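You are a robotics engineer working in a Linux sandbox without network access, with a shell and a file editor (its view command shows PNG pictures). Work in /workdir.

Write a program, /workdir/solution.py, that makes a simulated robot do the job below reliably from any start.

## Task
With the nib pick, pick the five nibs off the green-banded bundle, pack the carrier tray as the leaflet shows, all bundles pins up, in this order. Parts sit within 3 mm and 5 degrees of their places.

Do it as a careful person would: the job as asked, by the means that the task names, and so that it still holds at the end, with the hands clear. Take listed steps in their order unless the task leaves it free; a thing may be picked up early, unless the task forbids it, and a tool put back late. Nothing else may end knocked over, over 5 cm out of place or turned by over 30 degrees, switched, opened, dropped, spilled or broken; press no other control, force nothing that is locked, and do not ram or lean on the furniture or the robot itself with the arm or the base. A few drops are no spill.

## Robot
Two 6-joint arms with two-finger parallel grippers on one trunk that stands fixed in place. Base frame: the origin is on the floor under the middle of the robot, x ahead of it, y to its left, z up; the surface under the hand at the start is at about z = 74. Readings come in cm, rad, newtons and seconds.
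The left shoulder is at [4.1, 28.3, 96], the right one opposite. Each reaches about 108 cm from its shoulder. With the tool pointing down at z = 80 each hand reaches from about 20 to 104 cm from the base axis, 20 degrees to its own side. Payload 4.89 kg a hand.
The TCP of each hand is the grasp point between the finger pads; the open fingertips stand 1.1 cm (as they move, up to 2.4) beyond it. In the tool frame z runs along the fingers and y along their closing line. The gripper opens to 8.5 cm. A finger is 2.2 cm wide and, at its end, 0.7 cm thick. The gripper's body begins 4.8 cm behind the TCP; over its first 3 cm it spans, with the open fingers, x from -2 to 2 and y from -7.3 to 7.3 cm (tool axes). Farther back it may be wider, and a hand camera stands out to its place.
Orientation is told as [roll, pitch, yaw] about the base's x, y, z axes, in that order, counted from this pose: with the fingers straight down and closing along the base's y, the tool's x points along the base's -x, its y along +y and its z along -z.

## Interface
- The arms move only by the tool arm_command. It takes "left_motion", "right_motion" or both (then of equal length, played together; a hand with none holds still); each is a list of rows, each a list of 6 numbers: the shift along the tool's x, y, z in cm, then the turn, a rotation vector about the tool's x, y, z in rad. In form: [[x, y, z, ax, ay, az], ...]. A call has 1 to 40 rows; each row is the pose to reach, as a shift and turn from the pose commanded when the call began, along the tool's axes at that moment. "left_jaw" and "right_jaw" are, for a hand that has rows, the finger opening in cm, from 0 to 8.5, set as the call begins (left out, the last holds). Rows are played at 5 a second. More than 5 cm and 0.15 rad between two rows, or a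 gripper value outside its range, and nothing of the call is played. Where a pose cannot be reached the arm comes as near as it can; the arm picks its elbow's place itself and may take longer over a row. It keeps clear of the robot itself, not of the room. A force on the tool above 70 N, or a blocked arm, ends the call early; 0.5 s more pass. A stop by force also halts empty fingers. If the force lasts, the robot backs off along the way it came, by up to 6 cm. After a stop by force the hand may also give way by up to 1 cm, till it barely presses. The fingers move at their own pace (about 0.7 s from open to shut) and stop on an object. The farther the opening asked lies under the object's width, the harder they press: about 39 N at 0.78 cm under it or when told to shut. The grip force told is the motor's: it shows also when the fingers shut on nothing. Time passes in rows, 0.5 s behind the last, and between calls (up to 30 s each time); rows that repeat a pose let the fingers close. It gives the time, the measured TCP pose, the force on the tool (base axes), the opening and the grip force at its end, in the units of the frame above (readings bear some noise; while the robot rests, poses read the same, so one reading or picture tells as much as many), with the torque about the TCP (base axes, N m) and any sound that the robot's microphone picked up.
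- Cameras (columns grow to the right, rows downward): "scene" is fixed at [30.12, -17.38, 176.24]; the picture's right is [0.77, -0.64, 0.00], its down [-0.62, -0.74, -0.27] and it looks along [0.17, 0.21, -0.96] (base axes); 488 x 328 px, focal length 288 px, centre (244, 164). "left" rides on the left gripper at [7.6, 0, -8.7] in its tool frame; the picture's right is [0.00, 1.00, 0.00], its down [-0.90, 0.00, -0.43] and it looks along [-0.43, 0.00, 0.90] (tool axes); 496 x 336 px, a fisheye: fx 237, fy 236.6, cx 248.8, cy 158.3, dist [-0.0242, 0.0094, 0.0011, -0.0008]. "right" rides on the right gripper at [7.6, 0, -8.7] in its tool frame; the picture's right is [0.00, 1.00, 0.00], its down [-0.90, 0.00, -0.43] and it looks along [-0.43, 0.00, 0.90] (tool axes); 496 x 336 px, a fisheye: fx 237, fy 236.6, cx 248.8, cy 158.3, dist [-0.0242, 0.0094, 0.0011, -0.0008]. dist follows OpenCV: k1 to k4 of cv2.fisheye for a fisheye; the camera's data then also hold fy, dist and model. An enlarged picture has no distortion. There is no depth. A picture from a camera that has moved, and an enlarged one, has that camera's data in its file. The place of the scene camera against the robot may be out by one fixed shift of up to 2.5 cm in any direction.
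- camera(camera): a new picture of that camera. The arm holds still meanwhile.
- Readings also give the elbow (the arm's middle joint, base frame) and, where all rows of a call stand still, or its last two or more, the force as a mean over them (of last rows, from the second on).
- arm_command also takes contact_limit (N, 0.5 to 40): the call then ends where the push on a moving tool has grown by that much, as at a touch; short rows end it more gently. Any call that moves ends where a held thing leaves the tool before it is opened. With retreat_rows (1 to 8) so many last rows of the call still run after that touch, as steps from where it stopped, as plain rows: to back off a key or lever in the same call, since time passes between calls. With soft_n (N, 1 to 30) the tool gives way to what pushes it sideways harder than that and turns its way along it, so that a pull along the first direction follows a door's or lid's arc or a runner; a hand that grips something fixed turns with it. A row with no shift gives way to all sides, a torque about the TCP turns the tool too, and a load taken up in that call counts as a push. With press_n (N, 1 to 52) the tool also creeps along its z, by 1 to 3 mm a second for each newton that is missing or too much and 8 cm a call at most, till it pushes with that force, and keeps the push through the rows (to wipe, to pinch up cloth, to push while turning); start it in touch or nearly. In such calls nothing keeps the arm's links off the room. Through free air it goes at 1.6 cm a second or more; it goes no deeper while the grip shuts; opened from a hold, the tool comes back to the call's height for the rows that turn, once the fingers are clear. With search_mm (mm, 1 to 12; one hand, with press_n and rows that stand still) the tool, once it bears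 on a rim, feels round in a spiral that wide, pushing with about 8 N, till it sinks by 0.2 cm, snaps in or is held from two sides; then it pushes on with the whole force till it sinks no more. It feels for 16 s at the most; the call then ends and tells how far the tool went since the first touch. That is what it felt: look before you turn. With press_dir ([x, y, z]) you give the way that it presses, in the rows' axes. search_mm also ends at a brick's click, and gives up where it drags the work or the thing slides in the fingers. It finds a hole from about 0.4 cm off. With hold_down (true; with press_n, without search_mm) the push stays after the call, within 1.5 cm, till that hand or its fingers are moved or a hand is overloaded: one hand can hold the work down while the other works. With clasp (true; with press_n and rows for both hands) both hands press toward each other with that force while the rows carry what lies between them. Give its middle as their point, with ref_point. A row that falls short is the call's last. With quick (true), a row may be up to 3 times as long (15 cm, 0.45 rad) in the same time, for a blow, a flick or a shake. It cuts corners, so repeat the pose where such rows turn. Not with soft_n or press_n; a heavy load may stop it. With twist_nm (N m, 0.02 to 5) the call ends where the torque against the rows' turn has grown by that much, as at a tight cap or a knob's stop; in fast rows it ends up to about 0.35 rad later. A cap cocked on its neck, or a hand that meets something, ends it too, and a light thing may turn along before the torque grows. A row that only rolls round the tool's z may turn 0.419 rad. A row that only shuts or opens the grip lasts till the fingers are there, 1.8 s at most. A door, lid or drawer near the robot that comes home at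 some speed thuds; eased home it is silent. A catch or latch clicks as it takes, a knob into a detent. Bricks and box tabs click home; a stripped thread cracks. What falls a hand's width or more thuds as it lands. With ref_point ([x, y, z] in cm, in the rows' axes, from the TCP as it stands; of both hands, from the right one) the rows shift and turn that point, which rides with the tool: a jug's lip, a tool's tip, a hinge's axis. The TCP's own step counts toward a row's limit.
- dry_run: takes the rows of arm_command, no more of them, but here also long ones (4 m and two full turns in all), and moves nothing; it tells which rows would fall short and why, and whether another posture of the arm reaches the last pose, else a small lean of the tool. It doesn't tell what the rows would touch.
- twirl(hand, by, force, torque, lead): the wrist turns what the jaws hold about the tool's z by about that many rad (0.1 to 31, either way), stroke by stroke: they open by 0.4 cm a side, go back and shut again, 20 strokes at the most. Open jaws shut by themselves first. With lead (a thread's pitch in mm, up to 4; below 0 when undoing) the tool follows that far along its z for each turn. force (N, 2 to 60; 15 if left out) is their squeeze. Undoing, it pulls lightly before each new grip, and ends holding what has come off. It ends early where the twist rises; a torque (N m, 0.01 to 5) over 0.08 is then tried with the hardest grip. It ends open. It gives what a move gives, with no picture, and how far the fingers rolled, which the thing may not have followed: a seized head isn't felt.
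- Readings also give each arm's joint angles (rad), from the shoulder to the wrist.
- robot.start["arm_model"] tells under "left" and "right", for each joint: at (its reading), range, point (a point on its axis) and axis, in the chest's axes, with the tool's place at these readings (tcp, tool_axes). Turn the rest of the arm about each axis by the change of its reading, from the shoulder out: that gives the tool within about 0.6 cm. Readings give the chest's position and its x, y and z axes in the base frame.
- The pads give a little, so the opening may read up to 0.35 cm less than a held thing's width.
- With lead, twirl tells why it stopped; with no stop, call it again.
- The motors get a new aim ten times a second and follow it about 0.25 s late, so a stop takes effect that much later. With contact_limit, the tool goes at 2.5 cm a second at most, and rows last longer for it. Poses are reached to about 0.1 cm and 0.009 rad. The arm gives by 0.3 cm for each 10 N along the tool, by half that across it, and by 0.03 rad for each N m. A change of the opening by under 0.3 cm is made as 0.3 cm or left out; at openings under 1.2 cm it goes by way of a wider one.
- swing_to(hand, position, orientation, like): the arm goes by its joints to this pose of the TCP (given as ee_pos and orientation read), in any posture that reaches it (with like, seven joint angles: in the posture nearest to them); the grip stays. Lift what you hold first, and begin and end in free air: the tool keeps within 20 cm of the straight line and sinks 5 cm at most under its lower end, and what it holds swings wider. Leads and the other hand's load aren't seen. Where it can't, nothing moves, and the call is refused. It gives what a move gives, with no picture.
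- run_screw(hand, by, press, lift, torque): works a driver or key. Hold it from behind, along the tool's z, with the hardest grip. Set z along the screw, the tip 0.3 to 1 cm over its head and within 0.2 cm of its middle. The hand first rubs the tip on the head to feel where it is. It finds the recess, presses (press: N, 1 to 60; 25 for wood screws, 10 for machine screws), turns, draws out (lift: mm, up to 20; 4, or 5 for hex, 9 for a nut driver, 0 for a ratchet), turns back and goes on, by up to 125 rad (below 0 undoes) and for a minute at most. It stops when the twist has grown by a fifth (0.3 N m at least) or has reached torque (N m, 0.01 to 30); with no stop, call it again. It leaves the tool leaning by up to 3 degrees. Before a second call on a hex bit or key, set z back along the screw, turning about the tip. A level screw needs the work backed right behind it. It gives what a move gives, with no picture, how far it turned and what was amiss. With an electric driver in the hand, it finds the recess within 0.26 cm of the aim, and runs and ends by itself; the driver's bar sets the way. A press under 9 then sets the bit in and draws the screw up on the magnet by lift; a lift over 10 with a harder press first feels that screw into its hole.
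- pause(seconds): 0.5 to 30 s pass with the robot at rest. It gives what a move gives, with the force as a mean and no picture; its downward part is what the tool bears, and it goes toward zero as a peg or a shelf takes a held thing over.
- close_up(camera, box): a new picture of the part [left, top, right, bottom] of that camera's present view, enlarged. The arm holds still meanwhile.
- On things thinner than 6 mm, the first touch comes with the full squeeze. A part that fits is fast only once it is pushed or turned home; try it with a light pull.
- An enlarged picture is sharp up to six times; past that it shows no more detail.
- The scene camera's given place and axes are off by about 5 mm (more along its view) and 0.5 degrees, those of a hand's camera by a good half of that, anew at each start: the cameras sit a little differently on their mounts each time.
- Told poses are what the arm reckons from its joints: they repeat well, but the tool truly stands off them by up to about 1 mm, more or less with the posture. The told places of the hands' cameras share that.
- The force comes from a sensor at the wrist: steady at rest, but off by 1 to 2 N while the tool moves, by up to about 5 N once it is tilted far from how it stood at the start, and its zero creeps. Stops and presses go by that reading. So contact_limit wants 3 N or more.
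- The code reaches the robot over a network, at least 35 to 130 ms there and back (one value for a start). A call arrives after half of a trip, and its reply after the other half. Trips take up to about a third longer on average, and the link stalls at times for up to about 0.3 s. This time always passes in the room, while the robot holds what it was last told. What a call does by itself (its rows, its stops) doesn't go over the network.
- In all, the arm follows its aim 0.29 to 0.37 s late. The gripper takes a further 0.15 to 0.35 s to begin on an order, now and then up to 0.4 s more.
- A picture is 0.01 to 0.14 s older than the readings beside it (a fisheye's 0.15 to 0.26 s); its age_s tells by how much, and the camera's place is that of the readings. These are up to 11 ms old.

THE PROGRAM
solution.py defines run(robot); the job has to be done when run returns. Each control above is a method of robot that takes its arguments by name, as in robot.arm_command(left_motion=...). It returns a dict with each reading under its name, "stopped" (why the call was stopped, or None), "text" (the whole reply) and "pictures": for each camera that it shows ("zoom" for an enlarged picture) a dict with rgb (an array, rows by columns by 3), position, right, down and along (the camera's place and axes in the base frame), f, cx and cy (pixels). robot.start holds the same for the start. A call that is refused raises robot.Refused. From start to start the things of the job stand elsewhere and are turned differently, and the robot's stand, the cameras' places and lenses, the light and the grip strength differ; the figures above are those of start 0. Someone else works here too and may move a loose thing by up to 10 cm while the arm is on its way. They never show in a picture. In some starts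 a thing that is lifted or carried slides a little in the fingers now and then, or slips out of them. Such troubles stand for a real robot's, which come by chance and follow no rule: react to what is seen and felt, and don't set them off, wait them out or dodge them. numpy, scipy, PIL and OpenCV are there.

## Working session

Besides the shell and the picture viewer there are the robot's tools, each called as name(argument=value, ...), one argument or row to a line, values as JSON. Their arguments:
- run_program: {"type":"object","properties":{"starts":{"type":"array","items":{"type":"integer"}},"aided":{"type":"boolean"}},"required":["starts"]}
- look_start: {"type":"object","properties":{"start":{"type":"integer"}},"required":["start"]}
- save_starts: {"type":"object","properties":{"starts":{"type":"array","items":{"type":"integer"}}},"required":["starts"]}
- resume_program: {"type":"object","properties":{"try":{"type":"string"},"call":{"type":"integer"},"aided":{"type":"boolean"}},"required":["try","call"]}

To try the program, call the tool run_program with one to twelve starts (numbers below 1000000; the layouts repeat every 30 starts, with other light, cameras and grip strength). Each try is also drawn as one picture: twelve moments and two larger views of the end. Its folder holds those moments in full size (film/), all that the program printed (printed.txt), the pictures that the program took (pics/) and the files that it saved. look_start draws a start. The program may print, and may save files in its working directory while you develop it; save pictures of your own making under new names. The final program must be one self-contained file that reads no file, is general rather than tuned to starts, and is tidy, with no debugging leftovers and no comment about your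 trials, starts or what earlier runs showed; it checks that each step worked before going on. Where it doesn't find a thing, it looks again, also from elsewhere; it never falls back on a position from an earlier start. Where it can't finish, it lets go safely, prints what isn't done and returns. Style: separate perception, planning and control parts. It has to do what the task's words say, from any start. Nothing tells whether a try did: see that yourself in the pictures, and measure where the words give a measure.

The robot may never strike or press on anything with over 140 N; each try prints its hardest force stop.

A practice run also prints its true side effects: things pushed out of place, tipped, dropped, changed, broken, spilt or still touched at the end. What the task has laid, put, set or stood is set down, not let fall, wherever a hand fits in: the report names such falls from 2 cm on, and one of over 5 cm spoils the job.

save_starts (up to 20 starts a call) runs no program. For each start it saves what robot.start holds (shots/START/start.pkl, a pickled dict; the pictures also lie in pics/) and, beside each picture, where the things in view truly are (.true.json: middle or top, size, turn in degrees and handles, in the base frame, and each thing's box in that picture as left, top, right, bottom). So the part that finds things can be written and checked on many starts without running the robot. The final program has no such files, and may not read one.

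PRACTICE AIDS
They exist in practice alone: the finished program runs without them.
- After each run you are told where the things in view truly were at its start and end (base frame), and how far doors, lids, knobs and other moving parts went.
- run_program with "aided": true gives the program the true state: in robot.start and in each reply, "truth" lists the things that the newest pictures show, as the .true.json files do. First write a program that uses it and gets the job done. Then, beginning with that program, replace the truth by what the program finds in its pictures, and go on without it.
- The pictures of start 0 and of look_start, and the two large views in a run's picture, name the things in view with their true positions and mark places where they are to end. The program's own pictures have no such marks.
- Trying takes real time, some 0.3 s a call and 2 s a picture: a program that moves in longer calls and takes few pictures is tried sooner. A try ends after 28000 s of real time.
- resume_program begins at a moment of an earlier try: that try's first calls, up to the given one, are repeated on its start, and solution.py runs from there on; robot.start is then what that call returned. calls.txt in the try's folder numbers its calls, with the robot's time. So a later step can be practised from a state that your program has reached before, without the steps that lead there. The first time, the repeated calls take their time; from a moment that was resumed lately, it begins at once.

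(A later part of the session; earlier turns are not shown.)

```bash
cd /workdir && wc -l src/*.py && cat src/g_divider.py src/i_refit.py src/n_scout.py
```

```text
   127 src/a_geom.py
    86 src/b_kin.py
    61 src/b_parts.py
   104 src/c_view.py
   111 src/d_fit.py
   166 src/e_blue.py
   214 src/f_bundle.py
   168 src/g_divider.py
   102 src/h_pick.py
   175 src/i_fallen.py
    84 src/i_refit.py
   206 src/j_room.py
   403 src/k_plan.py
   179 src/m_ctl.py
   181 src/n_scout.py
   494 src/p_job.py
  2861 total


# ------------------------------------------------------ perception: dividers

# A divider's frame is in its middle, with x along it and z toward the mouths of its slots.

def crest_scores(top, level, yaw):
    """Per cell, how much it looks like the middle of a divider's upper edge: thin, even, pale, and of that length."""
    strip = Strip(top, yaw)
    level = strip.take(level)
    one, other = (level - strip.aside(level, side * 0.4) for side in (-1, 1))
    proud = np.clip(np.maximum(one, other), 0, 0.3)
    thin = np.minimum(np.minimum(np.abs(one), np.abs(other)), 0.1) * (proud > 0.04)
    sections = [strip.mean(level, x - 0.5, x + 0.5) for x in (-6.6, -5.2, -3.8, -1.2, 0, 1.2, 3.8, 5.2, 6.6)]
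    ends = [sections[0] - strip.mean(level, -8.5, -7.9), sections[-1] - strip.mean(level, 7.9, 8.5),
            strip.mean(proud, -7.1, -6.1), strip.mean(proud, 6.1, 7.1)]
    uneven = np.mean(np.abs(np.diff(sections, axis=0)), axis=0)
    return strip.give(strip.mean(thin, -7.2, 7.2) + np.minimum(np.min(ends, axis=0), 0.25) / 2 - uneven)


def crest_of(divider):
    """The frame in the middle of a standing divider's upper edge, z up."""
    return divider @ Pose(R=np.eye(3) if upright(divider) else HALF_TURN) @ Pose(UP * DIVIDER_HEIGHT / 2)


def crest_sides(view, crest, reach):
    along = np.arange(-7.1, 7.2, 0.2)
    points = np.array([[x, side * DIVIDER_THICK / 2, 0] for side in (-1, 1) for x in along if abs(abs(x) - SLOT) > 0.5])
    normals = picture_normals(view, crest, points, np.sign(points) * [0, 1, 0])
    return Edges(view, crest, points, normals, greyness(view.rgb), reach, 3, share=1.0, either=True)


def crest_ends(view, crest, reach):
    """The edges at both ends: the top of the chamfer, or its foot where that shows."""
    eye, points = crest.local(view.eye.p), []
    for side in (-1, 1):
        foot = abs(eye[1]) < 1.0 and DIVIDER_HALF - side * eye[0] < 0.35 * eye[2]
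        points += [[side * (DIVIDER_HALF - 0.2 * (not foot)), y, -0.4 * foot] for y in np.linspace(-0.04, 0.04, 8)]
    points = np.array(points)
    normals = picture_normals(view, crest, points, np.sign(points) * [1, 0, 0])
    return Edges(view, crest, points, normals, greyness(view.rgb), reach, 6, share=0.45)


def fit_crest(view, crest, freedoms):
    """Fits a divider's upper edge, given by a frame in the middle of that edge."""
    scale = view.scale(crest.p)
    measure = lambda p, reach: [crest_sides(view, p, max(2.0, 0.13 * scale)), crest_ends(view, p, reach)]
    return fit_pose(crest, measure, freedoms, [max(2.0, r * scale) for r in (0.8, 0.5, 0.3, 0.2)], max(1.0, scale / 20))


def hanging_sides(view, crest, reach):
    """Both long sides of the outline of a divider seen edgewise, less the blur that widens a bright strip."""
    eye, half, sides = crest.local(view.eye.p), DIVIDER_THICK / 2, []
    for side in (-1, 1):
        points = np.array([[x, side * half, -DIVIDER_HEIGHT * (side * eye[1] > half)]
                           for x in np.arange(-7.1, 7.2, 0.2) if abs(abs(x) - SLOT) > 0.5])
        sides.append(Edges(view, crest, points, picture_normals(view, crest, points, [0, side, 0]), greyness(view.rgb), reach, 6))
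    blur = np.mean([np.median(edges.misses(crest)) if len(edges.points) else 0 for edges in sides])
    for edges in sides:
        edges.pixels += blur * edges.normals
    return sides


def hanging_end(view, crest, reach):
    """The end of that outline that is nearer to the camera."""
    eye = crest.local(view.eye.p)
    x, z = max(DIVIDER_CORNERS, key=lambda corner: (corner[0] - abs(eye[0])) / (eye[2] - corner[1]))
    points = np.array([[x * np.sign(eye[0]), y, z] for y in np.linspace(-0.04, 0.04, 8)])
    normals = picture_normals(view, crest, points, [np.sign(eye[0]), 0, 0])
    return Edges(view, crest, points, normals, greyness(view.rgb), reach, 6, share=1.0)


def fit_hanging_divider(view, divider):
    crest, scale = crest_of(divider), view.scale(divider.p)
    measure = lambda p, reach: hanging_sides(view, p, 0.2 * scale) + [hanging_end(view, p, reach)]
    fitted, share = fit_pose(crest, measure, free(x=0.3, y=0.05, yaw=0.004), np.array([1.3, 0.6, 0.3, 0.2]) * scale, scale / 20)
    return fitted @ crest.inverse() @ divider, share * (len(hanging_end(view, fitted, 0.1 * scale).points) > 3)


def notch_depth(view, crest):
    """How clearly the upper edge is broken where the slots would open."""
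    depths = []
    for slot in (-SLOT, SLOT):
        along = np.arange(-0.9, 0.91, 0.06)
        pixels = view.project(crest(np.outer(slot + along, [1, 0, 0])))
        if view.shows(pixels).all():
            level = np.log(view.sample(pixels, greyness(view.rgb)) + 10)
            outer = np.abs(along) > 0.58
            depths.append(np.abs(level - np.polyval(np.polyfit(along[outer], level[outer], 1), along))[~outer].max())
    return depths


Crest = collections.namedtuple("Crest", "view pose weight notch")


def crests(view, centre, half, height):
    """What looks, in one view, like the upper edges of dividers that stand at about a height over the table."""
    top = TopMap([view], TABLE + height + DIVIDER_HEIGHT, centre, half + 9.0, 0.1)
    level = np.log(greyness(top.rgb) + 10)
    yaws = np.radians(np.arange(0, 180, 1.5))
    for crest, score in top.best_places([crest_scores(top, level, yaw) for yaw in yaws], yaws, 0.125, 0.6, 14):
        crest, share = fit_crest(view, crest, free(x=0.3, y=0.3, yaw=0.03))
        depths = notch_depth(view, crest)
        colours = view.sample(view.project(crest(np.outer(np.arange(-7, 7.1, 0.5), [1, 0, 0]))))
        if share > 0.5 and depths and np.median(blueness(colours)) < 0.15:
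            yield Crest(view, crest, score * share, np.mean(depths))


def sight_line(crest, heights):
    """Where a crest would be at other heights."""
    return np.array([crest.view.at_height(crest.view.project(crest.pose.p), z) for z in heights])


def agreement(crest, sightings):
    """How well the views' crests back one of them, at the height that suits them best, and the divider that they show."""
    heights, standing = crest.pose.p[2] + np.arange(-1.3, 1.31, 0.1), TABLE + RACK_FLOOR / 2 + DIVIDER_HEIGHT
    misses = lambda other: (sight_line(other, heights) - sight_line(crest, heights)) @ crest.pose.R / [0.9, 0.25, 1]
    alike = lambda other: abs(wrap(other.pose.yaw - crest.pose.yaw, np.pi)) < 0.04 and np.linalg.norm(other.pose.p - crest.pose.p) < 3.5
    backing = lambda other: other.weight * np.exp(-np.sum(misses(other) ** 2, axis=1))
    backers = [max(filter(alike, seen), key=lambda other: backing(other).max()) for seen in sightings if any(map(alike, seen))]
    votes = np.array([backing(other) for other in backers]).T
    height, weights = max(zip(heights, votes), key=lambda pair: pair[1].sum())
    height = standing if -1.15 < height - standing < 0.85 else height
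    middle = np.average([sight_line(other, [height])[0] for other in backers], axis=0, weights=weights) - UP * DIVIDER_HEIGHT / 2
    slots_up = np.average([other.notch for other in backers], weights=weights) > 0.12
    return weights.sum() * (height >= standing), Pose(middle, crest.pose.R @ (np.eye(3) if slots_up else HALF_TURN))


def standing_dividers(views, centre, half, heights):
    """Dividers on edge, at about one of some heights over the table, on which two or more views agree; the clearest first."""
    sightings, dividers = [[crest for height in heights for crest in crests(view, centre, half, height)] for view in views], []
    for votes, pose in sorted((agreement(crest, sightings) for seen in sightings for crest in seen), key=lambda found: -found[0]):
        twin = any(np.all(np.abs(other.local(pose.p)[:2]) < (12, 1.6)) and abs(wrap(other.yaw - pose.yaw, np.pi)) < 0.5 for other in dividers)
        if votes > 0.27 and not twin:
            log("divider votes", round(votes, 2), pose.p)
            dividers.append(pose)
    return dividers


def fit_face(view, pose, doubt):
    """Fits the outline of a flat divider's upper face."""
    face = pose @ Pose(R=turn([np.sign(pose.R[2, 1]) * -np.pi / 2, 0, 0])) @ Pose(UP * DIVIDER_THICK / 2)
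    measure = lambda p, reach: [Edges(view, p, *outline(view, p, [box(DIVIDER_HALF, DIVIDER_HEIGHT / 2, 0, 0)]),
                                      greyness(view.rgb), reach, 8, share=0.9)]
    fitted, share = fit_pose(face, measure, free(x=0.3, y=0.3, yaw=0.03), [max(5.0, doubt * view.scale(pose.p)), 3], 1.5)
    return fitted @ face.inverse() @ pose, share


def flat_dividers(view, centre, half):
    """Dividers that lie flat on the table."""
    top = TopMap([view], TABLE + DIVIDER_THICK, centre, half + 9.0, 0.1)
    level = np.log(greyness(top.rgb) + 10)
    yaws, scores = np.radians(np.arange(0, 360, 2.0)), []
    for yaw in yaws:
        strip = Strip(top, yaw)
        turned = strip.take(level)
        patch = lambda x, length, y, width: strip.aside(strip.mean(turned, x - length / 2, x + length / 2, width), y)
        face = np.min([patch(x, 3.0, y, 1.2) for x in (-5.2, 0, 5.2) for y in (-1, 1)], axis=0)
        dark = [patch(x, 0.2, 1.0, 1.2) for x in (-SLOT, SLOT)] + [patch(x, 0.4, 0, 3.0) for x in (-8.0, 8.0)]
        bridges = np.minimum(*(patch(x, 0.2, -0.9, 1.2) for x in (-SLOT, SLOT)))
        sides = sum(patch(0, 12, y * 1.7, 0.2) - patch(0, 12, y * 2.1, 0.2) for y in (-1, 1))
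        scores.append(strip.give(np.minimum(np.minimum(face, bridges) - np.max(dark, axis=0), sides / 2)))
    dividers = []
    for pose, _ in top.best_places(scores, yaws, 0.15, 3.0, 4):
        pose, share = fit_face(view, pose @ Pose(-UP * DIVIDER_THICK / 2, turn([-np.pi / 2, 0, 0])), 0.3)
        if share > 0.6:
            dividers.append(pose)
    return dividers


# ------------------------------------------ perception: finding and following

def detect(kind, view, centre, half, floor):
    """Poses of the things of a kind that a view shows within about `half` cm of a point."""
    if kind in BUNDLES:
        return bundles(view, centre, half, floor, kind == "green bundle")
    if kind == "divider":
        return standing_dividers(view, centre, half) + flat_dividers(view, centre, half)
    if kind == "hood":
        return hoods(view, centre, half, floor)
    return (picks if kind == "pick" else trays)(view, centre, half)


def fit_divider(view, pose, freedoms):
    crest = crest_of(pose)
    fitted, share = fit_crest(view, crest, freedoms)
    return fitted @ crest.inverse() @ pose, share


def fit_standing(view, pose, floor):
    """Fits a divider on its edge; where it is about as high as it would stand, it is taken to stand."""
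    fits = [fit_divider(view, pose @ Pose([0, aside, 0]), free(x=0.3, y=0.3, z=0.3, yaw=0.03)) for aside in (0, 0.25, -0.25, 0.5, -0.5)]
    pose, share = fits[0] if fits[0][1] > 0.6 else max(fits, key=lambda fit: fit[1])
    crest, height = crest_of(pose).p, floor(pose.p) + DIVIDER_HEIGHT
    if abs(crest[2] - height) > 0.6:
        return pose, share
    return fit_divider(view, pose.shifted(view.at_height(view.project(crest), height) - crest), free(x=0.3, y=0.3, yaw=0.03))


def refit(kind, view, pose, floor, hidden=False, seated=False):
    """The pose of a resting thing as a close view shows it; None if it is not about where it was."""
    former = pose
    if kind in BUNDLES and upright(pose):
        return next((found for found in standing_bundles(view, pose.p, 1.5, floor) if apart(found.p, pose.p) < 1.5), None)
    if kind in BUNDLES:
        pose, share = fit_body(view, pose)
        share *= band_count(view, pose, kind == "green bundle") > 2
    elif kind == "divider" and lying(pose):
        pose, share = fit_face(view, pose, 0.45)
        share *= share > 0.6
    elif kind == "divider":
        pose, share = fit_divider(view, pose, free(y=0.3, yaw=0.03)) if seated else fit_standing(view, pose, floor)
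    elif kind == "pick":
        fits = [fit_pick(view, pose @ Pose([along, 0, 0]), free(x=0.4, y=0.4, yaw=0.05)) for along in (0, -1, 1, -2, 2)]
        pose, share = max(fits, key=lambda fit: fit[1])
        share *= share > 0.65
    elif kind == "hood":
        pose, share = fit_hood(view, pose, free(x=0.3, y=0.3, yaw=0.03))
    elif kind == "bin":
        pose, share = fit_blue(view, pose, BIN_PARTS, free(x=1, y=1, yaw=0.1), 1.5)
    else:
        pose, share = fit_blue(view, pose, TRAY_PARTS, free(x=0.5, y=0.5, z=0.05, yaw=0.05), 0.8, hidden)
        pose = Pose([*pose.p[:2], TABLE], pose.R)
    log("refit", kind, round(share, 2))
    return pose if share > 0.4 and abs(pose.p[2] - former.p[2]) < 0.7 else None


def own_axes(tool, pose, twists):
    """Twists about the TCP, told in the axes of a thing in the fingers."""
    held = tool.inverse() @ pose
    return np.hstack([(twists[:, :3] + np.cross(twists[:, 3:], held.p)) @ held.R, twists[:, 3:] @ held.R])


def refit_held(kind, view, held):
    """The pose in the tool frame of a thing in the fingers; None if the view does not show it there."""
    tool, pose, least = view.tool, view.tool @ held, 0.4
    sliding = free(x=0.2, y=0.05, z=0.3, pitch=0.04)
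    if kind == "divider":
        pose, share = fit_hanging_divider(view, pose)
    elif kind in BUNDLES:
        (pose, share), least = fit_hanging(view, pose, own_axes(tool, pose, sliding)), 0.77
    elif kind == "hood":
        pose, share = fit_hood(view, pose, free(x=0.2, y=0.2, z=0.2, yaw=0.03))
    else:
        # One picture tells little about the pick's distance, so its swing under a push is preferred to a free slide.
        (pose, share), slid = (fit_pick(view, pose, np.vstack([ways, free(yaw=0.004)]))
                               for ways in (free(x=0.1, y=0.05, pitch=0.04), own_axes(tool, pose, sliding)))
        if slid[1] > share + 0.05:
            pose, share = slid
        least = 0.72 if pose.R[:, 0] @ (tool @ held).R[:, 0] > 0.97 else 0.85
    log("refit_held", kind, round(share, 2))
    return tool.inverse() @ pose if share > least else None


# ----------------------------------------------------------- control: looking

class Scout:
    """Looks for things with the hands' cameras and keeps the bench up to date."""

    CENTRE, HALF = np.array([75.0, 0.0]), np.array([45.0, 65.0])
    COUNTS = {"tray": 1, "bundle": 8, "green bundle": 1, "pick": 1, "divider": 4, "hood": 1}
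    SPOT_SIZES = {"bundle": (3.0, 2.1), "green bundle": (3.0, 2.1), "pick": (5.5, 1.4), "divider": (8.5, 7.0)}
    ROUND = [{"lean": 0.4, "pitch": -0.35}, {"pitch": 0.2}, {"lean": -0.4, "pitch": -0.35}]
    CALIBRATION = [{}, {"roll": 1.5}, {"roll": -1.5}, {"lean": 0.5}, {"lean": -0.5}]

    def __init__(self, hands, bench):
        self.hands, self.bench = hands, bench
        self.panoramas, self.spots, self.overviews = [], [], 0

    def survey(self):
        self.overview()
        for hand in self.hands.values():
            self.find("tray")
            if not hand.correction.any():
                self.calibrate(hand)
        for kind in ("hood", "pick", "bundle", "green bundle", "divider"):
            self.find(kind)
        self.bench.add_fixtures()

    def overview(self):
        """Wide pictures from high up: they show the bins, the backdrop, and pale spots worth a closer look."""
        bench, shift = self.bench, (0, 5, -5)[self.overviews % 3]
        self.panoramas, self.overviews = [], self.overviews + 1
        for hand in self.hands.values():
            for x in (56, 78):
                hand.travel(Pose([x + shift, 22 * SIDE[hand.name] + shift, 114], tool_axes(0)), jaw=8.5)
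                self.panoramas.append(hand.panorama())
        bins, self.rough_tray = bins_and_tray(self.panoramas, self.CENTRE, self.HALF)
        if not bench.all("bin"):
            if len(bins) < 2:
                raise Trouble("the two bins are not in sight")
            for pose in bins:
                bench.add("bin", pose)
            bench.front = min(pose.p[0] for pose in bins) - BIN_HALF[0] - 1
        top, pale = pale_shares(self.panoramas, self.CENTRE, self.HALF, bench.front)
        bench.backdrop = backdrop_foot(top, (pale > 0) & (top.points[..., 0] > bench.front + 32))
        self.spots = pale_spots(top, (pale >= 0.5) & ~bench.in_container(top.points) & (bench.before_backdrop(top.points) > 0.5))

    def calibrate(self, hand):
        """Finds how the hand's camera sits, from views of the tray."""
        tray = self.bench.one("tray")
        yaw, views = bearing(tray.pose.p - hand.arm.points[0]), []
        stations = [(np.zeros(3), options) for options in self.CALIBRATION]
        for shift, options in stations + [(heading(yaw + np.pi / 2) * side * 9, {}) for side in (-1, 1)]:
            tool = vantage(hand.arm, self.bench, tray.pose.p + shift, 29, yaw, 0.0, **options)
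            if tool:
                hand.travel(tool, jaw=8.5)
                views.append(hand.zoom(tray.pose.p, 28))
        correction, pose, errors = calibrate(views, tray.pose, hand.correction)
        log("calibrated", hand.name, correction, pose.p, errors)
        if np.sum(errors < 0.06) < max(4, len(views) - 1):
            raise tray.missing("the views of the tray do not agree")
        hand.correction = correction
        self.bench.update(tray, pose)

    def hand_for(self, point):
        """The hand that reaches a point best; one that is already out is preferred, and one with a load is not sent away."""
        merit = lambda hand: hand.arm.slack(point) + 6 * (hand.pose.p[0] > 43) + 1000 * bool(hand.load)
        return max(self.hands.values(), key=merit)

    def look(self, point, width=30, hand=None, **slant):
        """A picture of a place from above, or None where no hand gets there."""
        hand = hand or self.hand_for(point)
        tool = vantage(hand.arm, self.bench, point, 0.93 * width, **slant)
        if tool is None:
            return None
        hand.travel(tool, jaw=8.5)
        view = hand.zoom(point, width)
        if hand.load and hand.load.kind != "hood":
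            view.blocked |= view.silhouette(hand.load.solids(), 4)
        return view

    def likely_places(self, kind):
        bench = self.bench
        if kind == "tray":
            return [self.rough_tray.p] if self.rough_tray else []
        if kind == "hood":
            seen = [pose.p for view in self.panoramas for pose in knobs(view, self.CENTRE, self.HALF)
                    if bench.before_backdrop(pose.p) > 3 and not bench.in_container(pose.p)]
            return sorted(seen, key=lambda point: -sum(apart(point, other) < 4 for other in seen) + abs(point[1]) / 100)[:4]
        unlike = lambda spot: np.abs(np.sort(spot[1])[::-1] - self.SPOT_SIZES[kind]).sum() + abs(spot[0].p[1]) / 30
        containers = [thing.pose.p for thing in bench.all("bin")] if kind == "bundle" else []
        return containers + [pose.p for pose, _ in sorted(self.spots, key=unlike)[:3]]

    def places(self, kind, last_seen):
        """Where to look, and with what sideways lean: likely places first, then the whole bench."""
        if last_seen:
            shifts = [np.zeros(3)] + [heading(k * np.pi / 2) * 8 for k in range(4)]
            yield from ((point + shift, 0.0) for shift in shifts for point in last_seen)
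            if any(hand.load for hand in self.hands.values()):
                return
            self.overview()
        likely = self.likely_places(kind)
        if kind == "divider" and likely:
            yield from ((likely[0] + [dx, 0, 0], 0.0) for dx in (0, 8, -8))
        yield from ((point, lean) for lean in (0.0, 0.3, -0.3) for point in likely)
        for y, x in itertools.product((0, 18, -18, 36, -36), (10, 26, 42)):
            yield np.array([self.bench.front + x, self.bench.middle_line() + y, TABLE]), 0.0

    def find(self, kind):
        """Looks till every thing of a kind is accounted for."""
        bench, count = self.bench, self.COUNTS[kind]
        complete = lambda: sum(not thing.lost for thing in bench.all(kind)) >= count
        if complete():
            return
        last_seen = [thing.middle for thing in bench.all(kind) if thing.lost]
        for point, lean in self.places(kind, last_seen):
            point = np.array([max(point[0], bench.front + 5), point[1], TABLE + 2])
            view = self.look(point, 24 if kind in ("pick", "green bundle") else 30, lean=lean)
            if view is None:
                continue
            for thing in bench.all("bin"):
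                if apart(thing.pose.p, point) < 1:
                    thing.pose = refit("bin", view, thing.pose, bench.floor) or thing.pose
            seen = [Thing(kind, pose) for pose in detect(kind, view, point, 12, bench.floor)]
            if last_seen and kind in SEARCHES:
                seen = self.look_round(kind, point, view, list(filter(bench.is_new, seen)))
            for thing in seen:
                bench.register(thing, count)
            log("looked for", kind, point, lean, [(thing.middle.round(1).tolist(), int(thing.askew)) for thing in bench.all(kind) if not thing.lost and (thing.askew or apart(thing.middle, point) < 18)])
            if complete():
                return
        raise Trouble(f"a {kind} cannot be found")

    def look_round(self, kind, point, view, level):
        """Sees from three more sides whether things that seem to lie level do so, and finds those that lie askew."""
        point = np.array([*level[0].middle[:2], point[2]]) if level else point
        width = 34 if kind == "hood" else 30 if kind == "divider" else 27
        views = [view] + list(filter(None, (self.look(point, width, **slant) for slant in self.ROUND)))
        if len(views) < 3:
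            return level
        leaning = [Thing(kind, pose, askew=True) for pose in fallen(kind, views, point, 12)]
        again = [Thing(kind, pose) for thing in level for other in views[1:] for pose in detect(kind, other, thing.middle, 3, self.bench.floor)]
        log_round(kind, level, leaning)
        level = [thing for thing in level if any(thing.is_like(other, 0.8, 0.2) for other in leaning + again)]
        perched = [Thing(kind, pose, askew=True) for pose in perched_dividers(views, point, 12)] if kind == "divider" else []
        log("level", len(level), "perched", [thing.pose.p for thing in perched])
        return [next((other for other in level if other.is_like(thing, 0.6, 0.2)), thing) for thing in leaning] + level + perched

    def find_lost(self):
        for kind in self.COUNTS:
            if any(thing.lost for thing in self.bench.all(kind)):
                self.find(kind)

    def screens(self, view, thing):
        """The pixels in which loads and packed things may hide a thing."""
        loads = [hand.load for hand in self.hands.values() if hand.load]
        others = [other for other in self.bench.things if other is not thing and other.kind != "hood"
                  and (other in loads or other.seat and other.kind in BUNDLES)]
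        return view.silhouette([solid for other in others for solid in other.solids()], 3)

    def confirm(self, view, thing):
        """Updates a resting thing from a close view."""
        pose = view and refit(thing.kind, view, thing.pose, self.bench.floor, self.screens(view, thing), bool(thing.seat))
        if pose is None:
            raise thing.missing(f"the {thing.kind} is not where it was")
        log_change(thing, pose)
        self.bench.update(thing, pose)
        thing.lost = False

    def check(self, hand, thing):
        """Takes a picture of a resting thing from where the hand is, and updates it."""
        self.confirm(hand.zoom(thing.middle + UP * 3 * (thing.kind == "tray"), 11 if thing.kind in BUNDLES else 26), thing)

    def check_load(self, hand):
        """Takes a picture of the thing in the fingers, and updates how it sits there."""
        thing = hand.load
        view = hand.zoom(thing.middle, 9 if thing.kind in BUNDLES else 14 if thing.kind == "pick" else 24)
        held = refit_held(thing.kind, view, hand.held)
        if held is None:
            raise Trouble(f"the {thing.kind} does not show where it should be in the {hand.name} hand")
        log_change(thing, view.tool @ held)
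        hand.held, thing.pose = held, view.tool @ held
```

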